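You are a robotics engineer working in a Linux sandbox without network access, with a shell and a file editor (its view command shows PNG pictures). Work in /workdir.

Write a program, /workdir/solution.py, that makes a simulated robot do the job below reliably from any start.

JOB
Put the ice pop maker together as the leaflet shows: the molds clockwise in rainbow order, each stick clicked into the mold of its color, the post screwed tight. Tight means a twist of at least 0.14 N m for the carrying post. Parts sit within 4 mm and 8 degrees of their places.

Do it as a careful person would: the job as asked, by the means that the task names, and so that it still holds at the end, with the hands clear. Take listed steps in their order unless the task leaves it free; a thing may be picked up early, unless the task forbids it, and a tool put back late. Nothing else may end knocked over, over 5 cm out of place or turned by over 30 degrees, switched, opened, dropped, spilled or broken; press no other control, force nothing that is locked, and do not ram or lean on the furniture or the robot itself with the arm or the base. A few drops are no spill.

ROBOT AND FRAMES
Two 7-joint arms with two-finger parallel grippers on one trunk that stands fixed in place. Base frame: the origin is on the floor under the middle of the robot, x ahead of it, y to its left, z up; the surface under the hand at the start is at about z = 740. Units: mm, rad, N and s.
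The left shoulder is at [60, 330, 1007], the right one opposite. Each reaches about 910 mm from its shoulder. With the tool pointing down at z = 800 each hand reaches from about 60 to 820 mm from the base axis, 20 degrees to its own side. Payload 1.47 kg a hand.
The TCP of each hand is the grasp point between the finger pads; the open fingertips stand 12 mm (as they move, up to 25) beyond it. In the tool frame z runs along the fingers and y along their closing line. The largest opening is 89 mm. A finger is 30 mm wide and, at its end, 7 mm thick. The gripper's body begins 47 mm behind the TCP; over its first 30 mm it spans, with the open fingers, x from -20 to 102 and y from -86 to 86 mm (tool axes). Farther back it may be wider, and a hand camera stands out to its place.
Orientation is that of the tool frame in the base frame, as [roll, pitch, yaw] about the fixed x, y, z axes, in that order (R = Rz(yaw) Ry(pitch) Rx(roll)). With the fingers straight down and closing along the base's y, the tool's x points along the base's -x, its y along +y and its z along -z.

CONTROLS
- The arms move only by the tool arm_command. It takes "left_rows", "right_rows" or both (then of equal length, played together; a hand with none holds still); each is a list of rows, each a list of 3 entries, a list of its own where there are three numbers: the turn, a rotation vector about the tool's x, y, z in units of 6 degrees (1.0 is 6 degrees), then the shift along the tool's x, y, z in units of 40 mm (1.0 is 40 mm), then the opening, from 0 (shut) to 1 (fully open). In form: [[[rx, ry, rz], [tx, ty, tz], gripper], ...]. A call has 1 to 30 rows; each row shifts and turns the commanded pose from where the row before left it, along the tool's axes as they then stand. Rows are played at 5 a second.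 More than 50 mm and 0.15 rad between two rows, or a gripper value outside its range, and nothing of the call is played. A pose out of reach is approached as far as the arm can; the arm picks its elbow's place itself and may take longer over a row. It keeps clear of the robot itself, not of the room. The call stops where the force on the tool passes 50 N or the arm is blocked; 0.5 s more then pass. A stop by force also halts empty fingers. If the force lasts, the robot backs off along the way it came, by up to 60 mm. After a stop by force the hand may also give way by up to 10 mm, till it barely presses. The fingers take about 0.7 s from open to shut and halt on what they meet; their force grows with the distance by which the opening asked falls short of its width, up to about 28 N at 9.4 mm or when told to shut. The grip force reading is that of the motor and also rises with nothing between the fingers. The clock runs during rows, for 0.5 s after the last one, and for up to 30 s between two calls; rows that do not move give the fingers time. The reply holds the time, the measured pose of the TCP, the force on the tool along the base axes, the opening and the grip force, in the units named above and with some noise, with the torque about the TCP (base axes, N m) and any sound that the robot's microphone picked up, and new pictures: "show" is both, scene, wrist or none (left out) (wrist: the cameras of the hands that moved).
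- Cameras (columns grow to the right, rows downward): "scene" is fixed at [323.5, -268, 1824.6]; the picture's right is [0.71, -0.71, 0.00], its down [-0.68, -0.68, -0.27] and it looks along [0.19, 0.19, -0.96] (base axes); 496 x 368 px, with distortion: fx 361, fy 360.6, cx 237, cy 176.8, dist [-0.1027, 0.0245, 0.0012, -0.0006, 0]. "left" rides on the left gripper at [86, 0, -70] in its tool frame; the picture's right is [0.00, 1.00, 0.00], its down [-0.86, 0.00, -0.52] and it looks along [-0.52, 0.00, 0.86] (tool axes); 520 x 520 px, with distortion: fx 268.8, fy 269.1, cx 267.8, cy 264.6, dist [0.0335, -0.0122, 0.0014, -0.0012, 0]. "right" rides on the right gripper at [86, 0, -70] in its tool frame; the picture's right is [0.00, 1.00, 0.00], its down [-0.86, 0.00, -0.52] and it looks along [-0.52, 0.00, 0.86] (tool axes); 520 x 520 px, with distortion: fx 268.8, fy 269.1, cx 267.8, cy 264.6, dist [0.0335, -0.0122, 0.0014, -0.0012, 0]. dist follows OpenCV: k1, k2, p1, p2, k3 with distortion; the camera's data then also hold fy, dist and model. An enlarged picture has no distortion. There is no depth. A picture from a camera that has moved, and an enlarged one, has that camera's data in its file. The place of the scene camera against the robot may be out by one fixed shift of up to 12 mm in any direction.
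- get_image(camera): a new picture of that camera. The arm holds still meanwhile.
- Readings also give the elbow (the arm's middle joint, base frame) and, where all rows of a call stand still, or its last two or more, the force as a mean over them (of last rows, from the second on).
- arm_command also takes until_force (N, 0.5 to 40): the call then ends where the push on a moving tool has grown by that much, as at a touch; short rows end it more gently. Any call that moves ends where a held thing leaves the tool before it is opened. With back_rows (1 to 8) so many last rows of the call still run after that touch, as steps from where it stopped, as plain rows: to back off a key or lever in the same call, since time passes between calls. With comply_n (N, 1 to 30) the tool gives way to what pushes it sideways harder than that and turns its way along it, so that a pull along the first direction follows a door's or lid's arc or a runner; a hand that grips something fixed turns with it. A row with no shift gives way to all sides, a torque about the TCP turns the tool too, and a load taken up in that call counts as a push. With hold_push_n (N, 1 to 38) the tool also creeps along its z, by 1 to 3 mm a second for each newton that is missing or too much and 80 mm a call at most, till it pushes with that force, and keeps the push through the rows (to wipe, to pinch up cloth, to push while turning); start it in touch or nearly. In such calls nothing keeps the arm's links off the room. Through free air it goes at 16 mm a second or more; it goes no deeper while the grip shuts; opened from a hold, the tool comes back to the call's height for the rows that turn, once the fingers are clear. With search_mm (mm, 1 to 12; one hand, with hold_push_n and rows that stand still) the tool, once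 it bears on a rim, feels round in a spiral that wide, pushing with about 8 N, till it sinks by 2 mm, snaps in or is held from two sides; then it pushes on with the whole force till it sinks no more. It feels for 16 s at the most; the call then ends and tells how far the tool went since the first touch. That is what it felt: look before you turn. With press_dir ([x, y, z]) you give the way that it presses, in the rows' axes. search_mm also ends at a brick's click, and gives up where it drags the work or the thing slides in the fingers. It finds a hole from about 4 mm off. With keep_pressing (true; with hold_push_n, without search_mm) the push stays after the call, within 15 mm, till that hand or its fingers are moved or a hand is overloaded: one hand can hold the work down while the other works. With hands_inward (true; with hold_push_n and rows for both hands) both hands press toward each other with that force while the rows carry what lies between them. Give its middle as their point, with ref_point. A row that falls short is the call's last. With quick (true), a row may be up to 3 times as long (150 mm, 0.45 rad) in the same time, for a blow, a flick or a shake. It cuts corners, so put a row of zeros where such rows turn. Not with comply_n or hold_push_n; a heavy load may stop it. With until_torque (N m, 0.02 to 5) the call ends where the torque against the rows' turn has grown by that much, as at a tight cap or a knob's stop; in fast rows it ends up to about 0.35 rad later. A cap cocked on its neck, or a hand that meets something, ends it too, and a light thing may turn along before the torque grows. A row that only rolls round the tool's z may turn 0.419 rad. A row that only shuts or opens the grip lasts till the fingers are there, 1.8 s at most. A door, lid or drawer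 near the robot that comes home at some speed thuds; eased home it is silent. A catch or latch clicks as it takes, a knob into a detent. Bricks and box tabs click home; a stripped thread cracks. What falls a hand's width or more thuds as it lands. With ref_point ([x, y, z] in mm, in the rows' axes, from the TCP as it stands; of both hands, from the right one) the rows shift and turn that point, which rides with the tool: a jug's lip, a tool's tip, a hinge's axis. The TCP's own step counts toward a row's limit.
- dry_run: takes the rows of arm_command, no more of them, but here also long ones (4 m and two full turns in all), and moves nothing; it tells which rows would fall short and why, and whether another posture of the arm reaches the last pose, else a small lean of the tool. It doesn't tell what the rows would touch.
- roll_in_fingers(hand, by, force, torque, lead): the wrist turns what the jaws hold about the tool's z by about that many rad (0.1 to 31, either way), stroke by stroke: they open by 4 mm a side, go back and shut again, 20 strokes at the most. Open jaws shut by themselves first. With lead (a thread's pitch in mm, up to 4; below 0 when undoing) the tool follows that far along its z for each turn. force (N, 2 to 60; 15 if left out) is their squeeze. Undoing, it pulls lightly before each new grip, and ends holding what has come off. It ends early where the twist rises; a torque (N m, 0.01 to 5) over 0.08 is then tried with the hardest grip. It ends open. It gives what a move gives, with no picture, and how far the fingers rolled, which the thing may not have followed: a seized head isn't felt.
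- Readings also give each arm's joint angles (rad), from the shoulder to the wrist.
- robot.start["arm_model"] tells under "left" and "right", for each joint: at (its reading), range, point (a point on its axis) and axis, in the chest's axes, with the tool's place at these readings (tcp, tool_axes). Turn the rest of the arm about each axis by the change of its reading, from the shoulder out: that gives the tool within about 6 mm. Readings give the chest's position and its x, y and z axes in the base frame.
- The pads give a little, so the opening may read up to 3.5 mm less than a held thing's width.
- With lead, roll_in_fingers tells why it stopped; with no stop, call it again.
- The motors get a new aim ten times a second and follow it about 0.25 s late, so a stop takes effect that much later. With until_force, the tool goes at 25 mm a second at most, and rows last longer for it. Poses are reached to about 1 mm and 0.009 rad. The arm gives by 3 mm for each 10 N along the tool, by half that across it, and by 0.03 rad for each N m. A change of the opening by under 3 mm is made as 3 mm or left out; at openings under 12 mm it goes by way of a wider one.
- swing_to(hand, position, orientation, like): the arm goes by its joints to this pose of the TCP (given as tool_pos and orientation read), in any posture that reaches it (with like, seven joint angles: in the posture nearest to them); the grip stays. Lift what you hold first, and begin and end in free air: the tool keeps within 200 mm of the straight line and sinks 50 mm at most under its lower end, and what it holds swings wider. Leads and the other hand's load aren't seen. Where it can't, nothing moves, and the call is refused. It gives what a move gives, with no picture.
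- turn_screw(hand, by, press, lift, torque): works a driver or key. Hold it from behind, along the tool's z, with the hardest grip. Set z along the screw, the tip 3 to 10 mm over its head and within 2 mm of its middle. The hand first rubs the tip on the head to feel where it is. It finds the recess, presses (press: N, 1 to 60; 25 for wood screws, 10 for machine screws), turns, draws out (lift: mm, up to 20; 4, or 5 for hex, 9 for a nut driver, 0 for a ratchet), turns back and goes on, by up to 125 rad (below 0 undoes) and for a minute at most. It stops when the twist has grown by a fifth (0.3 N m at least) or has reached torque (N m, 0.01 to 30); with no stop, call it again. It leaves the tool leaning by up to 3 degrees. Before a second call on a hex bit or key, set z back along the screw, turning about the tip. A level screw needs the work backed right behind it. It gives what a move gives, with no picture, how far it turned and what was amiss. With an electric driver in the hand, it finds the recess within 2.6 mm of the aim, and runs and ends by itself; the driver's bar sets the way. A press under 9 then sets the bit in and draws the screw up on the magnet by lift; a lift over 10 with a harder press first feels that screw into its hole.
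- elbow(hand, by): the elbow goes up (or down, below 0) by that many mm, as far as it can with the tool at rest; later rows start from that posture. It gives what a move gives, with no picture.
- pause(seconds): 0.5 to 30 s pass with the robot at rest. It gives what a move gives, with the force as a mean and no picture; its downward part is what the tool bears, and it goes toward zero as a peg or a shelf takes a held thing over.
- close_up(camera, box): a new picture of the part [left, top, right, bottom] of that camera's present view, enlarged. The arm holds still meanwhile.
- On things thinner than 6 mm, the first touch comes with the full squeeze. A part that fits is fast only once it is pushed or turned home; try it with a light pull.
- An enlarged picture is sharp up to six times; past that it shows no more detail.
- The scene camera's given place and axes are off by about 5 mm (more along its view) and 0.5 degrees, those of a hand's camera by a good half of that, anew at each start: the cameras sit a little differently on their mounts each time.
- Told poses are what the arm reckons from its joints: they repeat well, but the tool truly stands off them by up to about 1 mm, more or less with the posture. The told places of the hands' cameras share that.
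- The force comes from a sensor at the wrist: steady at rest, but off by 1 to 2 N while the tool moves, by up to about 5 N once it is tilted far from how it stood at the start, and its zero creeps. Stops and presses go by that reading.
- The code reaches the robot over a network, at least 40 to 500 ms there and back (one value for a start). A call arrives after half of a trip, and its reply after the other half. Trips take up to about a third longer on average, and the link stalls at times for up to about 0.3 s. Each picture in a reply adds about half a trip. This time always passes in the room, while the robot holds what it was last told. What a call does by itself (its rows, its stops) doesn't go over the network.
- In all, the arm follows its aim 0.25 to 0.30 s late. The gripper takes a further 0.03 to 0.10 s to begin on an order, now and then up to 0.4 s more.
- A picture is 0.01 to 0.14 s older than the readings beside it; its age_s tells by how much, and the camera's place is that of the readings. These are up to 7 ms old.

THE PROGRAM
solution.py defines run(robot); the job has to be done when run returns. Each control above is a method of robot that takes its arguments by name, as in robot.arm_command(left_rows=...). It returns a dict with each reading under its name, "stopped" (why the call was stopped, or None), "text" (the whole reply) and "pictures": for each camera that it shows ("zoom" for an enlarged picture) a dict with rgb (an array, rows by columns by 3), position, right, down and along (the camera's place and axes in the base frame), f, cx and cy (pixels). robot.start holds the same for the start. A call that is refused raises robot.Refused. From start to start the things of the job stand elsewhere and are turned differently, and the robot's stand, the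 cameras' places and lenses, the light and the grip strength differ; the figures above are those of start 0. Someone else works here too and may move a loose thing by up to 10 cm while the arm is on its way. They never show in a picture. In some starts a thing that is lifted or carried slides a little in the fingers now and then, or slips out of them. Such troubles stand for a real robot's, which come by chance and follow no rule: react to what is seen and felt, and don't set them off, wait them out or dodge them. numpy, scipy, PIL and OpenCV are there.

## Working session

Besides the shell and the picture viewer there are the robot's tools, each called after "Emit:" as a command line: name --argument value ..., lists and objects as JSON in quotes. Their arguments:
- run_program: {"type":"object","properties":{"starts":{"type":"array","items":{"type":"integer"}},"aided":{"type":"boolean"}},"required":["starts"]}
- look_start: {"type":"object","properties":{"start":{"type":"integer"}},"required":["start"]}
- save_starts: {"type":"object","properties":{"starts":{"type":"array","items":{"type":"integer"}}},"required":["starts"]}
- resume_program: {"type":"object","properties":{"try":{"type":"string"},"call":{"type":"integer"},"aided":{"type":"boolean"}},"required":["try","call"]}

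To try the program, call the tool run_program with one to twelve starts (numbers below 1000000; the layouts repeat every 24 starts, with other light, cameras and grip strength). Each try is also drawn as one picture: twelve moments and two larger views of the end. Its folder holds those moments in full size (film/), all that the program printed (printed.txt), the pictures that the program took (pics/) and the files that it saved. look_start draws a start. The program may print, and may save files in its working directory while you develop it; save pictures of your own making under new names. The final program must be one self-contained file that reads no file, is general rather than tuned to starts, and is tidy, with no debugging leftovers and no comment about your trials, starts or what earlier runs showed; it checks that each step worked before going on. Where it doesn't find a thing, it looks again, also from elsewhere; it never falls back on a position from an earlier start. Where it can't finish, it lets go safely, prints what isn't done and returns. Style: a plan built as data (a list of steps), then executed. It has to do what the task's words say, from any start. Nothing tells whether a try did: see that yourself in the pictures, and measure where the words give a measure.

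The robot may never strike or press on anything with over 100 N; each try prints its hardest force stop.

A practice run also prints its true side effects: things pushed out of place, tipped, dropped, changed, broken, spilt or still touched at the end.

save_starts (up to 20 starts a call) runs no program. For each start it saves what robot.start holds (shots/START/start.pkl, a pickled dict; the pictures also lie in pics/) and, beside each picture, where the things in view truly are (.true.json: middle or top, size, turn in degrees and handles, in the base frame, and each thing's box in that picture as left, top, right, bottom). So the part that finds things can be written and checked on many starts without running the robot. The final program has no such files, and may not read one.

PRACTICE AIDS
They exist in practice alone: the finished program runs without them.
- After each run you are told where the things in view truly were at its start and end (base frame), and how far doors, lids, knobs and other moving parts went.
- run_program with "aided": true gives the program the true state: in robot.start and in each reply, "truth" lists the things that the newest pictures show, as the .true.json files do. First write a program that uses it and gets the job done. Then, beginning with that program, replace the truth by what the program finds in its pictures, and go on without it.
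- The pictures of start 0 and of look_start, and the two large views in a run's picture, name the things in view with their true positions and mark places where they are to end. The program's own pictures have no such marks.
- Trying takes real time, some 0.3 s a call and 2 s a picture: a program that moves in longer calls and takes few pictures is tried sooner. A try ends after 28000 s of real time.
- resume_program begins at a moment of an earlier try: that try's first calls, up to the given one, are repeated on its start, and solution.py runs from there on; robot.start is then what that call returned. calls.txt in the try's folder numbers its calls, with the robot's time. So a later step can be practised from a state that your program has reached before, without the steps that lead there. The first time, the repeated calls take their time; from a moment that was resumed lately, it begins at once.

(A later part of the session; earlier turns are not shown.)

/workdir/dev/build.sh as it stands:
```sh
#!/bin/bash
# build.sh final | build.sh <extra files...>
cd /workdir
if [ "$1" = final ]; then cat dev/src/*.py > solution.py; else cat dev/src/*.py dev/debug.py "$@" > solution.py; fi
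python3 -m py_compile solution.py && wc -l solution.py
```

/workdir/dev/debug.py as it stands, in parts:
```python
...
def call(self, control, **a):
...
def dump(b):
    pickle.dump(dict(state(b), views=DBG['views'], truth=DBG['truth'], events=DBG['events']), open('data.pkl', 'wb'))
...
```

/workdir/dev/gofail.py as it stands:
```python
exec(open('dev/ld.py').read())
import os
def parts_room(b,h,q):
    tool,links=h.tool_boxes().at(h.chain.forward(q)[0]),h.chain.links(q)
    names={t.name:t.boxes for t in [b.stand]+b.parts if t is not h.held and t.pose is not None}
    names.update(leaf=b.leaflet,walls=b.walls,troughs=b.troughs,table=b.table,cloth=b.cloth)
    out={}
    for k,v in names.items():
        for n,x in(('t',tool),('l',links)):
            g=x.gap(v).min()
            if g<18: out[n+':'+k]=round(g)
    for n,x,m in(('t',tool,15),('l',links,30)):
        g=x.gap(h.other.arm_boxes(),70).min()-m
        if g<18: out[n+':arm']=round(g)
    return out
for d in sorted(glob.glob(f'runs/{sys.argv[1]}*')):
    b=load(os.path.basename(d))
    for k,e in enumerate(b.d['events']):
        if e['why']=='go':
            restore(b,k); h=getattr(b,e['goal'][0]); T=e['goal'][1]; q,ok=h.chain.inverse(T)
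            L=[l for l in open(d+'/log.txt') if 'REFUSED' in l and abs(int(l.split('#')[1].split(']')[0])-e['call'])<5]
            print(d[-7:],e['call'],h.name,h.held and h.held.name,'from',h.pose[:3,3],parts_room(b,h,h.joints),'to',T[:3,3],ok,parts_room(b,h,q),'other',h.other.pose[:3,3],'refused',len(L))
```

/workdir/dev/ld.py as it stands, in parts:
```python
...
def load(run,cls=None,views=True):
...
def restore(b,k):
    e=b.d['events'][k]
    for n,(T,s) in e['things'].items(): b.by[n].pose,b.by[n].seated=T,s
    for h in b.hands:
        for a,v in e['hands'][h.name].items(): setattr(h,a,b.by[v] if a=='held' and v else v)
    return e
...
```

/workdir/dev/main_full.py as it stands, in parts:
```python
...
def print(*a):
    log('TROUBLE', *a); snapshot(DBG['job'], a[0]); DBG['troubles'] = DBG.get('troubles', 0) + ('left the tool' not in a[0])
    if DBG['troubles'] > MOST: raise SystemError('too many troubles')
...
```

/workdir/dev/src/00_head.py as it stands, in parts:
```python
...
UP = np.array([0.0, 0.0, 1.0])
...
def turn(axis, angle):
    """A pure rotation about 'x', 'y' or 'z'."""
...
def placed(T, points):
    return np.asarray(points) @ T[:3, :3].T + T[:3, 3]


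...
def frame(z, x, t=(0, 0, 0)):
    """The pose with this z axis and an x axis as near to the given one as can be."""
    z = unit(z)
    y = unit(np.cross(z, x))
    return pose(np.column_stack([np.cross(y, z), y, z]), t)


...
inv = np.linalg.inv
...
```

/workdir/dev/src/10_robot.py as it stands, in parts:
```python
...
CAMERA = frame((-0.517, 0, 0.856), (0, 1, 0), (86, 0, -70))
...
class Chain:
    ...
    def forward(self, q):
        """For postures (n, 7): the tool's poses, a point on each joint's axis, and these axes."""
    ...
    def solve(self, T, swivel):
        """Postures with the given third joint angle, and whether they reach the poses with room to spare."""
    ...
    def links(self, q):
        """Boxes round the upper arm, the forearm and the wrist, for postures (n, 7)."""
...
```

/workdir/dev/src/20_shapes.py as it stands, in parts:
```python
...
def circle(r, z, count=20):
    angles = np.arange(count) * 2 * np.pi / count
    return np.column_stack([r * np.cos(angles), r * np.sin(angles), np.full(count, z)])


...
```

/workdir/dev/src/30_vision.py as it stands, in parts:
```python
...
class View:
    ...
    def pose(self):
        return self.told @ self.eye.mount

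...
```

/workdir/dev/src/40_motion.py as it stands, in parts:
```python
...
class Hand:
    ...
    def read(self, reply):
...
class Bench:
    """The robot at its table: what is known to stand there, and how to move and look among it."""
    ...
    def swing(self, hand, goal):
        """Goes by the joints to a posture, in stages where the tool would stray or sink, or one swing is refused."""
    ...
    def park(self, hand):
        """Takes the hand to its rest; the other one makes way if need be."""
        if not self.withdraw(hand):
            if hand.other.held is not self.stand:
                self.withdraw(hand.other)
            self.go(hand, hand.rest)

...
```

```bash
cd /workdir && for s in 16 19 20; do echo == $s; grep -E "find_table|find_boards|find_leaflet" runs/019_start$s/log.txt; grep -B5 -A3 "stopped .*blocked" runs/019_start$s/log.txt | grep -v TROUBLE | cut -c1-170; done; cat > dev/t6.py <<'E'
exec(open('dev/gofail.py').read().split('for d in sorted')[0])
np.set_printoptions(precision=2)
for s in (16,19,20):
    b=load(f'019_start{s}')
    for k,e in enumerate(b.d['events']):
        if 'blocked' in e['why']:
            restore(b,k); h=b.right; _,pts,_=h.chain.forward(h.joints)
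            print(s,e['call'],h.held and h.held.name,h.pose[:3,3].round(),h.pose[:3,2],'q',h.joints,'elbow',pts[0,3].round(),'wrist',pts[0,5].round(),parts_room(b,h,h.joints),'left',b.left.pose[:3,3].round(), 'wall',b.walls.poses[1][1,3]+50)
E
python3 dev/t6.py
```

```text
== 16
[  69 #42] find_table (np.float64(1000.0), np.float64(-496.0))
[  69 #42] find_boards ['0.76 [ 588.7 -152.3]', '0.41 [589.  358.8]']
[  69 #42] find_leaflet ['0.68 [763.9  50.6]']
[ 836 #464] pass right w14 play7 cost0.9 z-31 lean150 [511.3   1.7 917.8]
[ 846 #470] grip right [139, 140] gap 14.0 score  0.74 moved [0.5 0.4 0.3] [-0.2 -0.3  0.6] err [-0.3  0.2  0.8] tilt 142/141
[ 857 #478] grip left [141, 142] gap 14.0 score  0.71 moved [0.2 0.1 1.1] [-0.6  0.5  0.5] err [ 0.2 -0.3 -0.1] tilt 141/141
[ 860 #479] pass left w20 play6 cost0.0 z26 lean0 [504.6  -1.4 936.6]
[ 861 #481] REFUSED swing_to it found no way there; nothing moved
[ 872 #484] stopped swing_to stopped (right hand): the arm was blocked (forearm on something outside); the commanded pose is now the measured one
[ 880 #489] stand True [143] [-1.4  0.4 -0. ] [-0.   0.   0.5] err [ 0.3  1.  -0.5] tilt 0/0
[ 880 #489] pass left w20 play6 cost0.0 z26 lean0 [504.6  -1.4 936.6]
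[ 891 #493] stopped swing_to stopped (right hand): the arm was blocked; the commanded pose is now the measured one
[ 898 #496] PUT DOWN blue stick
[ 913 #506] located blue stick err [-0.2 -1.4 -1.4] tilt 106/106 ['144:0.82', '145:0.86']
[ 916 #508] stand True [146] [ 1.8 -0.5  0. ] [ 0.   0.  -0.7] err [ 0.8 -0.7 -0.5] tilt 0/0
== 19
[  77 #41] find_table (np.float64(1048.0), np.float64(-496.0))
[  77 #41] find_boards ['0.72 [ 633.8 -181. ]', '0.53 [639.6 357.5]']
[  77 #41] find_leaflet ['0.75 [816.3 139.2]']
[ 820 #418] pick orange stick right w12 play7 cost6.1 z6 lean90 tilt 0
[ 835 #425] pass right w14 play7 cost0.9 z-31 lean150 [ 509.3 -130.   857.3]
[ 850 #431] grip right [127, 128] gap 14.4 score  0.70 moved [-0.   1.6 -0.6] [ 1.7 -1.1  0.9] err [ 0.5 -0.1  0. ] tilt 152/154
[ 861 #439] grip left [129, 130] gap 14.1 score  0.78 moved [-0.6  0.5  0.8] [ 1.8 -0.1 -0.5] err [-0.7 -0.1 -0.8] tilt 154/154
[ 871 #442] stopped arm_command stopped in row 4 (right hand): the arm was blocked (hand on something outside); the commanded pose is now the measured one
[ 876 #445] stand True [131] [-0.4 -0.   0. ] [-0.   0.   0.4] err [ 0.4  1.  -0.6] tilt 0/0
[ 876 #445] pass left w20 play6 cost0.0 z26 lean0 [440.2  -1.4 936.3]
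[ 889 #451] grip left [132, 133] gap 14.1 score  0.74 moved [ 0.6  0.1 -1.1] [0.5 0.8 0.6] err [0.  1.2 0.2] tilt 93/93
--
[1009 #524] stand True [152, 153] [0.6 0.4 0. ] [-0. -0. -0.] err [ 0.  -0.6 -0.7] tilt 0/0
[1009 #524] seat yellow stick True [152, 153] 0.70 [-0.2  0.5  1.6] [-0.6  0.1  0.2] err [ 0.1 -0.5 -1. ] tilt 0/0
[1017 #529] located green stick err [ 0.1 -0.4  0.6] tilt 90/90 ['154:0.85', '155:0.87']
[1017 #529] pick green stick right w14 play7 cost0.5 z-33 lean100 tilt 10
[1032 #536] pass right w20 play6 cost1.3 z32 lean9 [509.   -0.6 931.7]
[1039 #538] stopped swing_to stopped (right hand): the arm was blocked (forearm on something outside); the commanded pose is now the measured one
[1044 #541] stand True [158] [-0.2  0.6  0. ] [-0.  -0.  -0.1] err [ 0.6 -0.3 -0.7] tilt 0/0
[1044 #541] pass right w20 play6 cost1.3 z32 lean9 [509.   -0.6 931.7]
[1056 #547] grip right [159, 160] gap 14.1 score  0.85 moved [ 0.2 -1.   0.4] [ 0.6  0.2 -0.3] err [-0.6  1.6  0.3] tilt 59/59
== 20
[  96 #41] find_table (np.float64(1048.0), np.float64(-544.0))
[  96 #41] find_boards ['0.70 [ 637.1 -202.4]', '0.60 [638.8 307.3]']
[  96 #41] find_leaflet ['0.53 [813.  59.]']
[1012 #424] seat orange stick True [125, 126] 0.72 [ 1.3 -0.1  1.7] [-0.3  0.6  0.2] err [-0.3 -0.7 -1.3] tilt 0/0
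[1027 #431] located yellow stick err [-1.1  0.1  0.6] tilt 90/90 ['127:0.88', '128:0.85']
[1027 #431] pick yellow stick right w14 play7 cost5.2 z-34 lean110 tilt 24
[1046 #438] pass right w20 play6 cost0.0 z26 lean0 [443.3   4.1 933.3]
[1054 #443] grip right [131, 132] gap 14.4 score  0.83 moved [-0.3 -0.5  2.6] [-0.  -0.1 -0.5] err [-1.1  2.   0.7] tilt 59/59
[1068 #449] stopped arm_command stopped in row 2 (right hand): the arm was blocked; the commanded pose is now the measured one
[1068 #451] grip left [133, 134] gap 19.2 score  0.71 moved [ 0.3 -0.5 -0.1] [ 0.2  0.2 -0.4] err [-1.1  1.8  0.2] tilt 59/59
[1071 #452] stopped swing_to stopped (right hand): the arm was blocked; the commanded pose is now the measured one
[1081 #456] stand True [135] [ 1.2 -3.1  0. ] [-0.   0.   0.2] err [-2.1  0.2 -0.9] tilt 0/0
[1097 #463] grip left [137, 138] gap 20.4 score  0.66 moved [-0.6  0.2 -1.4] [-0.7  0.5  0.6] err [-1.1 -1.1  1.5] tilt 1/1
[1097 #463] stand False [137, 138] [ 0.  0. -0.] [-0. -0.  0.] err [-2.1  0.2 -0.9] tilt 0/0
16 484 None [ 495. -137.  933.] [-0.07  1.    0.05] q [-0.06  0.47 -0.09  2.15  1.44  1.75 -2.57] elbow [ 239. -345. 1244.] wrist [ 474. -388.  986.] {} left [505.  42. 947.] wall -496.0
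16 493 None [ 487. -141.  933.] [-0.08  1.    0.01] q [-0.16  0.44  0.02  2.17  1.38  1.7  -2.5 ] elbow [ 230. -357. 1250.] wrist [ 469. -391.  995.] {} left [505.  43. 947.] wall -496.0
19 538 green stick [ 430.  -87. 1090.] [ 0.3   0.71 -0.64] q [ 0.38 -0.55 -0.01  2.48  0.93  0.75 -1.96] elbow [ -40. -371. 1284.] wrist [ 283. -244. 1235.] {} left [ 380.  332. 1060.] wall -496.0
20 452 None [431. -99. 980.] [ 0.23  0.82 -0.53] q [ 0.98 -0.45 -0.65  2.63  1.21  0.58 -2.41] elbow [  36. -422. 1289.] wrist [ 311. -267. 1135.] {} left [434.  41. 956.] wall -544.0
```

```bash
cd /workdir && ls runs/019_start16 runs/019_start16/film; sed -n '478,494p' runs/019_start16/calls.txt; cat > solution.py <<'E'
import numpy as np, cv2
def run(robot):
    print(robot.start['text'][:1500])
    p=robot.get_image(camera='scene')['pictures']['scene']
    z=robot.close_up(camera='scene',box=[250,0,496,246])['pictures']['zoom']
    cv2.imwrite('a.png',np.asarray(p['rgb'])[...,::-1]); cv2.imwrite('b.png',np.asarray(z['rgb'])[...,::-1])
    cv2.imwrite('c.png',np.asarray(robot.get_image(camera='left')['pictures']['left']['rgb'])[...,::-1])
E
```

```text
runs/019_start16:
calls.txt
data.pkl
film
film.png
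log.txt
pics
printed.txt
solution.py

runs/019_start16/film:
00_0s.png
01_34s.png
02_59s.png
03_129s.png
04_188s.png
05_238s.png
06_340s.png
07_423s.png
08_586s.png
09_804s.png
10_894s.png
11_1007s.png
478 861.2 s swing_to
479 864.1 s swing_to
480 867.0 s swing_to
481 871.5 s swing_to
482 875.2 s swing_to
483 876.2 s swing_to
484 878.7 s swing_to
485 880.4 s swing_to
486 880.4 s close_up
487 883.4 s swing_to
488 886.1 s swing_to
489 887.1 s swing_to
490 890.6 s swing_to
491 894.2 s swing_to
492 895.3 s swing_to
493 897.8 s swing_to
494 900.6 s swing_to
```

Emit:
resume_program --try "019_start16" --call 484

```text
start 16: the program ran to its end; ended at 875 s after 3 calls; force stops 0; side effects: pop stick blue is still touched; picture: runs/020_start16/film.png
truly, at the start (base frame, mm): ice pop stand middle [519.0, 91.0, 757.0], turned 83.0 degrees; red mold middle [657.0, 415.0, 789.0], turned -16.0 degrees; orange mold middle [588.0, 462.0, 789.0], turned -24.0 degrees; yellow mold middle [501.0, 358.0, 789.0], turned -170.0 degrees; green mold middle [686.0, 264.0, 789.0], turned -102.0 degrees; blue mold middle [647.0, 350.0, 789.0], turned 137.0 degrees; red stick middle [440.0, -105.0, 757.0], turned 166.0 degrees; orange stick middle [688.0, -112.0, 765.0], turned -32.0 degrees; yellow stick middle [461.0, -207.0, 757.0], turned 98.0 degrees; green stick middle [586.0, -242.0, 765.0], turned -153.0 degrees; blue stick middle [582.0, -142.0, 765.0], turned 14.0 degrees; carrying post middle [701.0, 466.0, 754.0], turned -76.0 degrees; mold board middle [588.0, 357.0, 750.0], turned -90.0 degrees; stick board middle [588.0, -153.0, 774.0], turned -90.0 degrees
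truly, at the end (base frame, mm): ice pop stand middle [490.0, 76.0, 757.0], turned 84.0 degrees; red mold middle [543.0, 105.0, 788.0], turned 120.0 degrees; orange mold middle [534.0, 36.0, 788.0], turned -132.0 degrees; yellow mold middle [467.0, 23.0, 788.0], turned 156.0 degrees; green mold middle [431.0, 82.0, 788.0], turned 83.0 degrees; blue mold middle [478.0, 134.0, 788.0], turned -167.0 degrees; red stick middle [543.0, 105.0, 823.0], turned 120.0 degrees; orange stick middle [534.0, 36.0, 823.0], turned 47.0 degrees; yellow stick middle [467.0, 23.0, 823.0], turned -24.0 degrees; green stick middle [431.0, 82.0, 823.0], turned -97.0 degrees; blue stick middle [453.0, 330.0, 969.0], turned 91.0 degrees; carrying post middle [490.0, 76.0, 834.0], turned -121.0 degrees; mold board middle [588.0, 357.0, 750.0], turned -90.0 degrees; stick board middle [588.0, -153.0, 774.0], turned -90.0 degrees
time: 874.5
left_tool_pos: [469.7, 330.2, 1009.4]
left_orientation: [3.14, -0.002, 0.005]
left_force: [-0.2, 0.0, 0.1]
left_wrist_torque: [-0.02, -0.05, 0.03]
left_finger_gap: 14.0
left_finger_force: 27.9
left_joint angles: [0.059, -0.225, -0.054, 2.157, -0.012, 1.21, 0.014]
left_elbow: [46.0, 333.9, 1304.0]
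right_tool_pos: [379.9, -330.2, 1060.2]
right_orientation: [3.14, 0.0, 0.004]
right_force: [-0.3, 0.4, -0.5]
right_wrist_torque: [-0.05, -0.04, 0.01]
right_finger_gap: 88.8
right_finger_force: 0.0
right_joint angles: [0.0, -0.543, 0.0, 2.274, -0.002, 1.41, -0.002]
right_elbow: [-46.0, -330.0, 1285.0]
chest position: [-0.1, 0.0, 1006.9]
chest axes: [[1.0, 0.0001, 0.0], [-0.0001, 1.0, 0.0], [0.0, 0.0, 1.0]]
hardest press of base, trunk or arm so far: 38 N
stops so far: 1
```

Emit:
resume_program --try "019_start16" --call 481

```text
start 16: the program ran to its end; ended at 868 s after 3 calls; force stops 0; side effects: pop stick blue is still touched; picture: runs/021_start16/film.png
truly, at the start (base frame, mm): ice pop stand middle [519.0, 91.0, 757.0], turned 83.0 degrees; red mold middle [657.0, 415.0, 789.0], turned -16.0 degrees; orange mold middle [588.0, 462.0, 789.0], turned -24.0 degrees; yellow mold middle [501.0, 358.0, 789.0], turned -170.0 degrees; green mold middle [686.0, 264.0, 789.0], turned -102.0 degrees; blue mold middle [647.0, 350.0, 789.0], turned 137.0 degrees; red stick middle [440.0, -105.0, 757.0], turned 166.0 degrees; orange stick middle [688.0, -112.0, 765.0], turned -32.0 degrees; yellow stick middle [461.0, -207.0, 757.0], turned 98.0 degrees; green stick middle [586.0, -242.0, 765.0], turned -153.0 degrees; blue stick middle [582.0, -142.0, 765.0], turned 14.0 degrees; carrying post middle [701.0, 466.0, 754.0], turned -76.0 degrees; mold board middle [588.0, 357.0, 750.0], turned -90.0 degrees; stick board middle [588.0, -153.0, 774.0], turned -90.0 degrees
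truly, at the end (base frame, mm): ice pop stand middle [490.0, 76.0, 757.0], turned 84.0 degrees; red mold middle [543.0, 105.0, 788.0], turned 120.0 degrees; orange mold middle [534.0, 36.0, 788.0], turned -132.0 degrees; yellow mold middle [467.0, 23.0, 788.0], turned 156.0 degrees; green mold middle [431.0, 82.0, 788.0], turned 83.0 degrees; blue mold middle [478.0, 134.0, 788.0], turned -167.0 degrees; red stick middle [543.0, 105.0, 823.0], turned 120.0 degrees; orange stick middle [534.0, 36.0, 823.0], turned 47.0 degrees; yellow stick middle [467.0, 23.0, 823.0], turned -24.0 degrees; green stick middle [431.0, 82.0, 823.0], turned -97.0 degrees; blue stick middle [506.0, -1.0, 938.0], turned -180.0 degrees; carrying post middle [490.0, 76.0, 834.0], turned -121.0 degrees; stick board middle [588.0, -153.0, 774.0], turned -90.0 degrees; ice pop leaflet middle [858.0, 41.0, 873.0], turned -96.0 degrees; mold board middle [588.0, 357.0, 750.0], turned -90.0 degrees
time: 867.3
left_tool_pos: [505.5, 42.2, 946.7]
left_orientation: [-3.119, 0.969, 1.597]
left_force: [-0.3, 0.1, 0.4]
left_wrist_torque: [0.04, -0.03, 0.07]
left_finger_gap: 14.0
left_finger_force: 27.9
left_joint angles: [0.182, 0.127, 0.096, 2.178, 1.232, 0.986, 1.038]
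left_elbow: [147.0, 308.9, 1291.0]
right_tool_pos: [490.2, -137.5, 934.5]
right_orientation: [-1.307, -1.48, -0.183]
right_force: [-1.1, 0.9, 0.0]
right_wrist_torque: [0.02, -0.08, -0.16]
right_finger_gap: 88.8
right_finger_force: 0.0
right_joint angles: [-0.073, 0.447, -0.073, 2.157, 1.41, 1.728, -2.529]
right_elbow: [233.0, -347.0, 1249.0]
the right forearm leant on something, up to 38 N
chest position: [-0.1, 0.0, 1006.9]
chest axes: [[1.0, 0.0, 0.0], [0.0, 1.0, 0.0], [0.0, 0.0, 1.0]]
hardest press of base, trunk or arm so far: 38 N
stops so far: 1
stopped (right hand): the arm was blocked; the commanded pose is now the measured one
```

```bash
cd /workdir && ls runs/021_start16 && python3 -c "
import cv2,numpy as np
a,b,c=[cv2.imread('runs/021_start16/%s.png'%n) for n in 'abc']
h=600; cv2.imwrite('v/x.png',np.hstack([cv2.resize(x,(int(x.shape[1]*h/x.shape[0]),h)) for x in (a,b,c)]))"
```

```text
a.png
b.png
c.png
calls.txt
film
film.png
pics
printed.txt
solution.py
```

View /workdir/v/x.png

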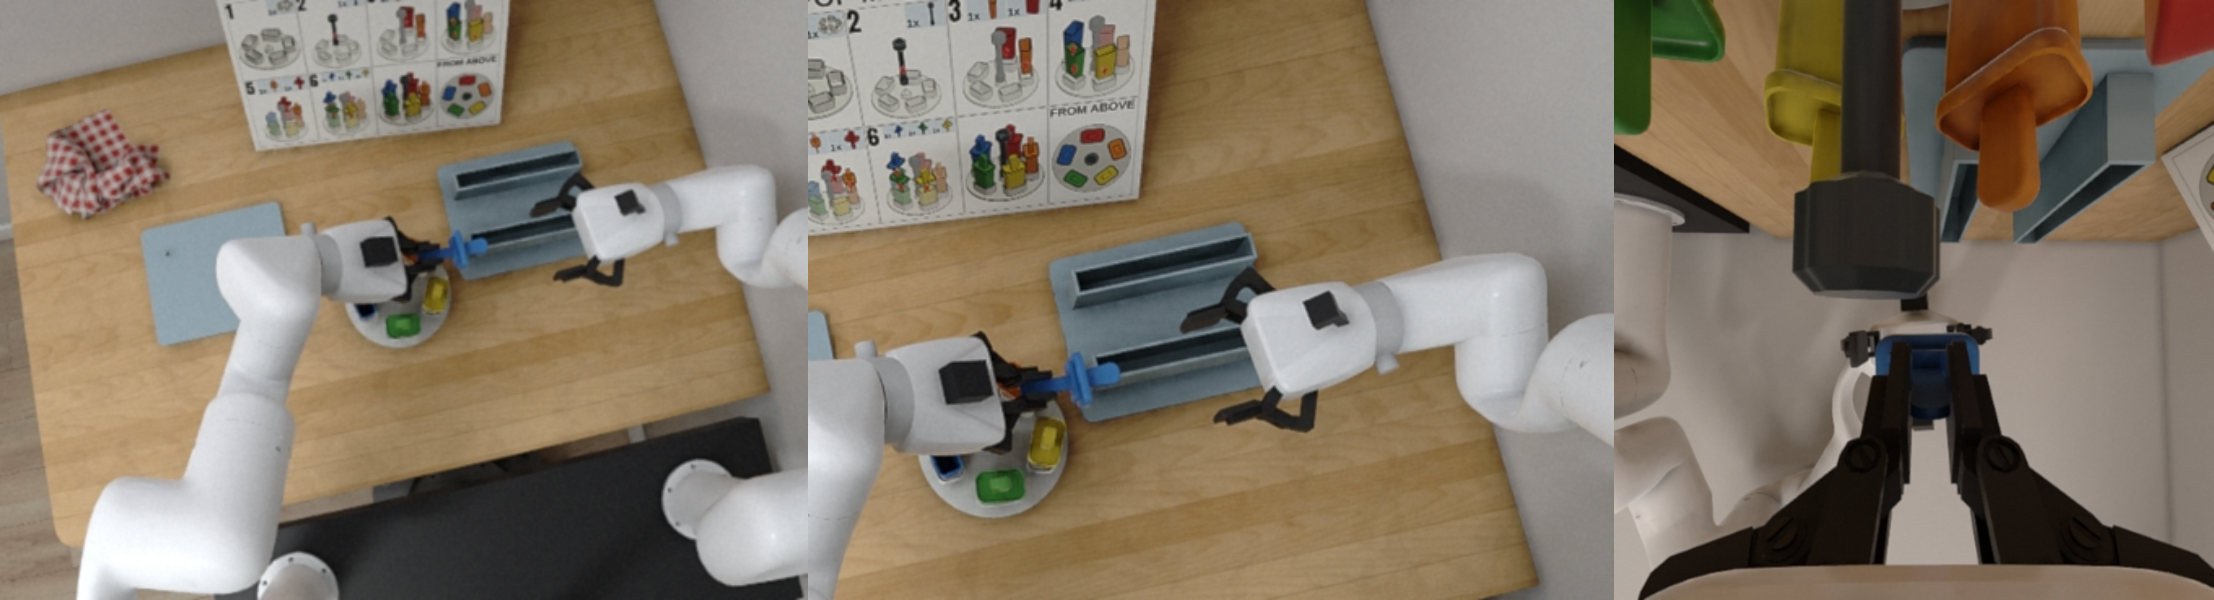

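```bash
cd /workdir && ls runs/021_start16/pics; cat > dev/t6.py <<'E'
exec(open('dev/ld.py').read())
import json
b=load('019_start16')
f=sorted(glob.glob('runs/021_start16/pics/*scene*.json'))[-1]; c=json.load(open(f)); print({k:v for k,v in c.items()})
im=cv2.imread(f[:-5]+'.png'); S=3; im=cv2.resize(im,None,fx=S,fy=S,interpolation=cv2.INTER_CUBIC)
T=frame(c['along'],c['right'],c['position'])
K=np.array([[c['f'],0,c['cx']],[0,c['fy'],c['cy']],[0,0,1]])
def pr(P): return (cv2.projectPoints(placed(inv(T),np.atleast_2d(P)),np.zeros(3),np.zeros(3),K,np.array(c['dist']))[0][:,0]+0.5)*S
def box(P,h,col):
    C=np.array(list(itertools.product((-1,1),repeat=3)))
    px=pr(placed(P,C*h))
    for i in range(8):
        for j in range(i):
            if np.abs(C[i]-C[j]).sum()==2: cv2.line(im,tuple(px[i].astype(int).tolist()),tuple(px[j].astype(int).tolist()),col,1)
for h,q in((b.left,[0.182, 0.127, 0.096, 2.178, 1.232, 0.986, 1.038]),(b.right,[-0.073, 0.447, -0.073, 2.157, 1.41, 1.728, -2.529])):
    L=h.chain.links(np.array(q))
    for P,hh,col in zip(L.poses[0],L.halves,((0,0,255),(0,160,0),(255,0,0),(255,0,255))): box(P,hh,col)
    _,pts,ax=h.chain.forward(np.array(q)); print(pts[0].round(),ax[0].round(2))
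    for k in (3,5):
        for d in range(-150,151,50): cv2.circle(im,tuple(pr(pts[0,k]+d*ax[0,k])[0].astype(int).tolist()),6 if d==0 else 3,(0,0,0) if d>=0 else (0,0,255),-1)
cv2.imwrite('v/x.png',im)
E
python3 dev/t6.py
```

```text
532_scene.json
532_scene.png
533_zoom.json
533_zoom.png
534_left.json
534_left.png
{'position': [336.3, 117.2, 1833.7], 'right': [-0.2163, -0.9763, 0.0], 'down': [-0.9657, 0.214, -0.1471], 'along': [0.1436, -0.0318, -0.9891], 'f': 414.2, 'cx': 237.0, 'cy': 176.8, 'fy': 413.7, 'dist': [-0.1027, 0.0245, 0.0012, -0.0006, 0], 'model': 'radial', 'age_s': 0.114}
[[  60.  330. 1007.]
 [  60.  330. 1007.]
 [  96.  323. 1298.]
 [ 146.  309. 1291.]
 [ 440.  223. 1119.]
 [ 440.  223. 1119.]
 [ 505.  166. 1032.]] [[ 0.   0.  -1. ]
 [ 0.2  1.   0. ]
 [-0.1  0.  -1. ]
 [ 0.3  1.  -0. ]
 [-0.7  0.2  0.7]
 [-0.5  0.5 -0.7]
 [ 0.   0.8  0.6]]
[[  60. -330. 1007.]
 [  60. -330. 1007.]
 [ 186. -339. 1271.]
 [ 233. -346. 1248.]
 [ 472. -388.  994.]
 [ 472. -388.  994.]
 [ 502. -287.  931.]] [[ 0.   0.   1. ]
 [ 0.1  1.   0. ]
 [ 0.4 -0.   0.9]
 [ 0.1  1.  -0. ]
 [ 0.5 -0.1 -0.9]
 [ 0.9  0.1  0.5]
 [-0.1  1.   0. ]]
```

View /workdir/v/x.png

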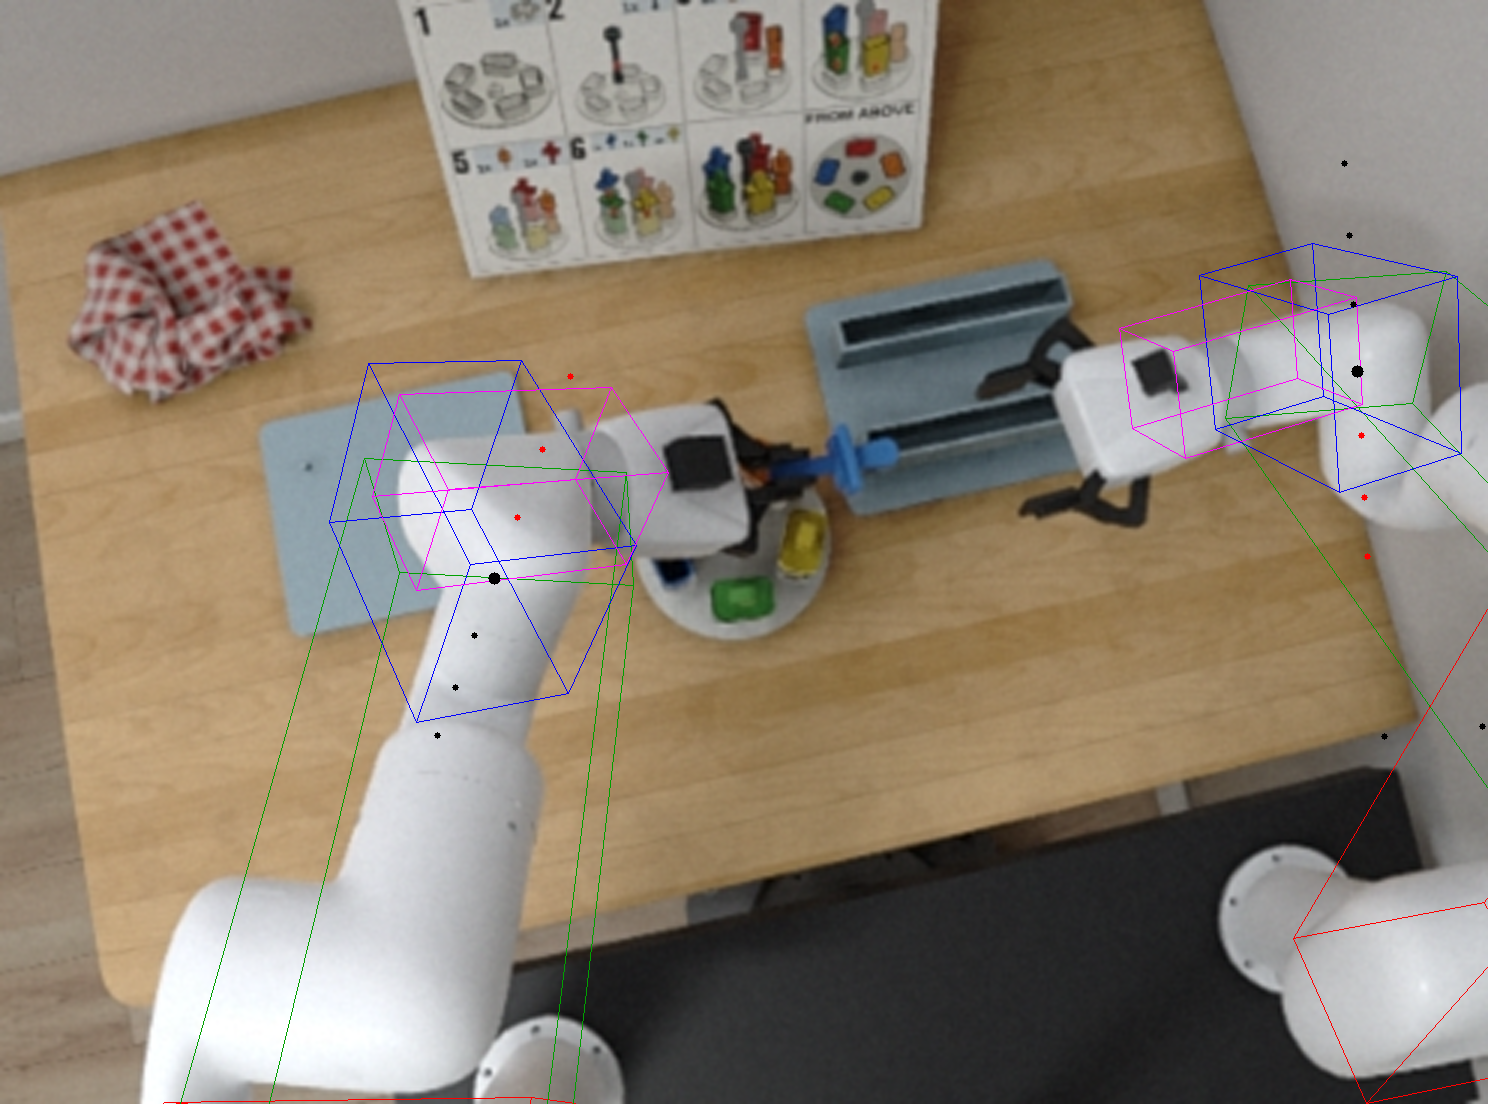

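```bash
cd /workdir && cat > dev/main_arm.py <<'E'
def run(robot):
    b = Bench(robot); out = []
    def shot(cam):
        p = robot.get_image(camera=cam)['pictures'][cam]
        out.append(dict(cam=cam, pic={k: np.asarray(v) for k, v in p.items()}, left=b.left.joints, right=b.right.joints))
    def aim(hand, eye, at):
        for roll in (0, np.pi, 1.5, -1.5):
            C = frame(np.subtract(at, eye), np.cross(np.subtract(at, eye), UP), eye) @ turn('z', roll)
            q, ok = hand.chain.solve((C @ inv(CAMERA))[None], 0.0)
            try:
                T = C @ inv(CAMERA)
                b.call('swing_to', hand=hand.name, position=T[:3, 3].tolist(), orientation=Rot.from_matrix(T[:3, :3]).as_euler('xyz').tolist())
                return shot(hand.name)
            except robot.Refused as e: print(roll, str(e)[:80])
    for hand in b.hands: b.park(hand)
    for hand in b.hands:
        o = hand.other
        b.swing(o, np.array([0.5, 0.35, 0, 1.2, 0, 1.4, 0])); shot('scene')
        b.swing(o, np.array([0.0, 0.1, 0, 1.6, 0, 1.5, 0])); shot('scene')
        aim(hand, (300, hand.side * 150, 1250), (250, o.side * 330, 1200))
        aim(hand, (600, hand.side * 50, 1250), (250, o.side * 330, 1200))
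        b.park(hand)
        b.park(o)
    pickle.dump((out, {k: v for k, v in robot.start.items() if k != 'pictures'}), open('arm.pkl', 'wb'))
E
dev/build.sh dev/main_arm.py
```

```text
1973 solution.py
```

Emit:
run_program --starts '[0]' --aided true

```text
start 0: the program ran to its end; ended at 50 s after 29 calls; force stops 0; side effects: none; picture: runs/022_start0/film.png
truly, at the start (base frame, mm): ice pop stand middle [557.0, -66.0, 757.0], turned 28.0 degrees; red mold middle [623.0, 294.0, 789.0], turned 47.0 degrees; orange mold middle [711.0, 93.0, 789.0], turned 97.0 degrees; yellow mold middle [553.0, 309.0, 789.0], turned -15.0 degrees; green mold middle [653.0, 122.0, 789.0], turned -142.0 degrees; blue mold middle [585.0, 228.0, 789.0], turned 159.0 degrees; red stick middle [521.0, -337.0, 757.0], turned -141.0 degrees; orange stick middle [755.0, -439.0, 760.0], turned 125.0 degrees; yellow stick middle [555.0, -419.0, 765.0], turned -144.0 degrees; green stick middle [738.0, -337.0, 765.0], turned -25.0 degrees; blue stick middle [653.0, -431.0, 765.0], turned -140.0 degrees; carrying post middle [753.0, 199.0, 759.0], turned 18.0 degrees; stick board middle [643.0, -328.0, 774.0], turned -93.0 degrees; mold board middle [638.0, 207.0, 750.0], turned -90.0 degrees
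truly, at the end (base frame, mm): ice pop stand middle [557.0, -66.0, 757.0], turned 28.0 degrees; red mold middle [623.0, 294.0, 789.0], turned 47.0 degrees; orange mold middle [711.0, 93.0, 789.0], turned 97.0 degrees; yellow mold middle [553.0, 309.0, 789.0], turned -15.0 degrees; green mold middle [653.0, 122.0, 789.0], turned -142.0 degrees; blue mold middle [585.0, 228.0, 789.0], turned 159.0 degrees; red stick middle [521.0, -337.0, 757.0], turned -141.0 degrees; orange stick middle [755.0, -439.0, 760.0], turned 125.0 degrees; yellow stick middle [555.0, -419.0, 765.0], turned -144.0 degrees; green stick middle [738.0, -337.0, 765.0], turned -25.0 degrees; blue stick middle [653.0, -431.0, 765.0], turned -140.0 degrees; carrying post middle [753.0, 199.0, 759.0], turned 18.0 degrees; stick board middle [643.0, -328.0, 774.0], turned -93.0 degrees; mold board middle [638.0, 207.0, 750.0], turned -90.0 degrees
0 it found no way there; nothing moved
0 it found no way there; nothing moved
3.141592653589793 it found no way there; nothing moved
1.5 it found no way there; nothing moved
0 it found no way there; nothing moved
0 it found no way there; nothing moved
3.141592653589793 it found no way there; nothing moved
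```

```bash
cd /workdir && ls dev dev/src && wc -l dev/src/* && cat dev/build.sh
```

```text
dev:
ba.py
bak
base.py
build.sh
collect.py
debug.py
e1.py
ed.py
ev.py
ev2.py
ev3.py
ev4.py
gofail.py
kin.py
ld.py
main_arm.py
main_full.py
main_survey.py
main_test.py
pfit.py
rect.py
seatfail.py
shapes.py
sheet.py
sm.sh
src
t1.py
t2.py
t3.py
t4.py
t5.py
t6.py
vt.py

dev/src:
00_head.py
10_robot.py
20_shapes.py
30_vision.py
40_motion.py
50_finding.py
60_grips.py
70_job.py
80_plan.py
  143 dev/src/00_head.py
  117 dev/src/10_robot.py
   73 dev/src/20_shapes.py
  411 dev/src/30_vision.py
  252 dev/src/40_motion.py
  201 dev/src/50_finding.py
  253 dev/src/60_grips.py
  366 dev/src/70_job.py
   47 dev/src/80_plan.py
 1863 total
#!/bin/bash
# build.sh final | build.sh <extra files...>
cd /workdir
if [ "$1" = final ]; then cat dev/src/*.py > solution.py; else cat dev/src/*.py dev/debug.py "$@" > solution.py; fi
python3 -m py_compile solution.py && wc -l solution.py
```

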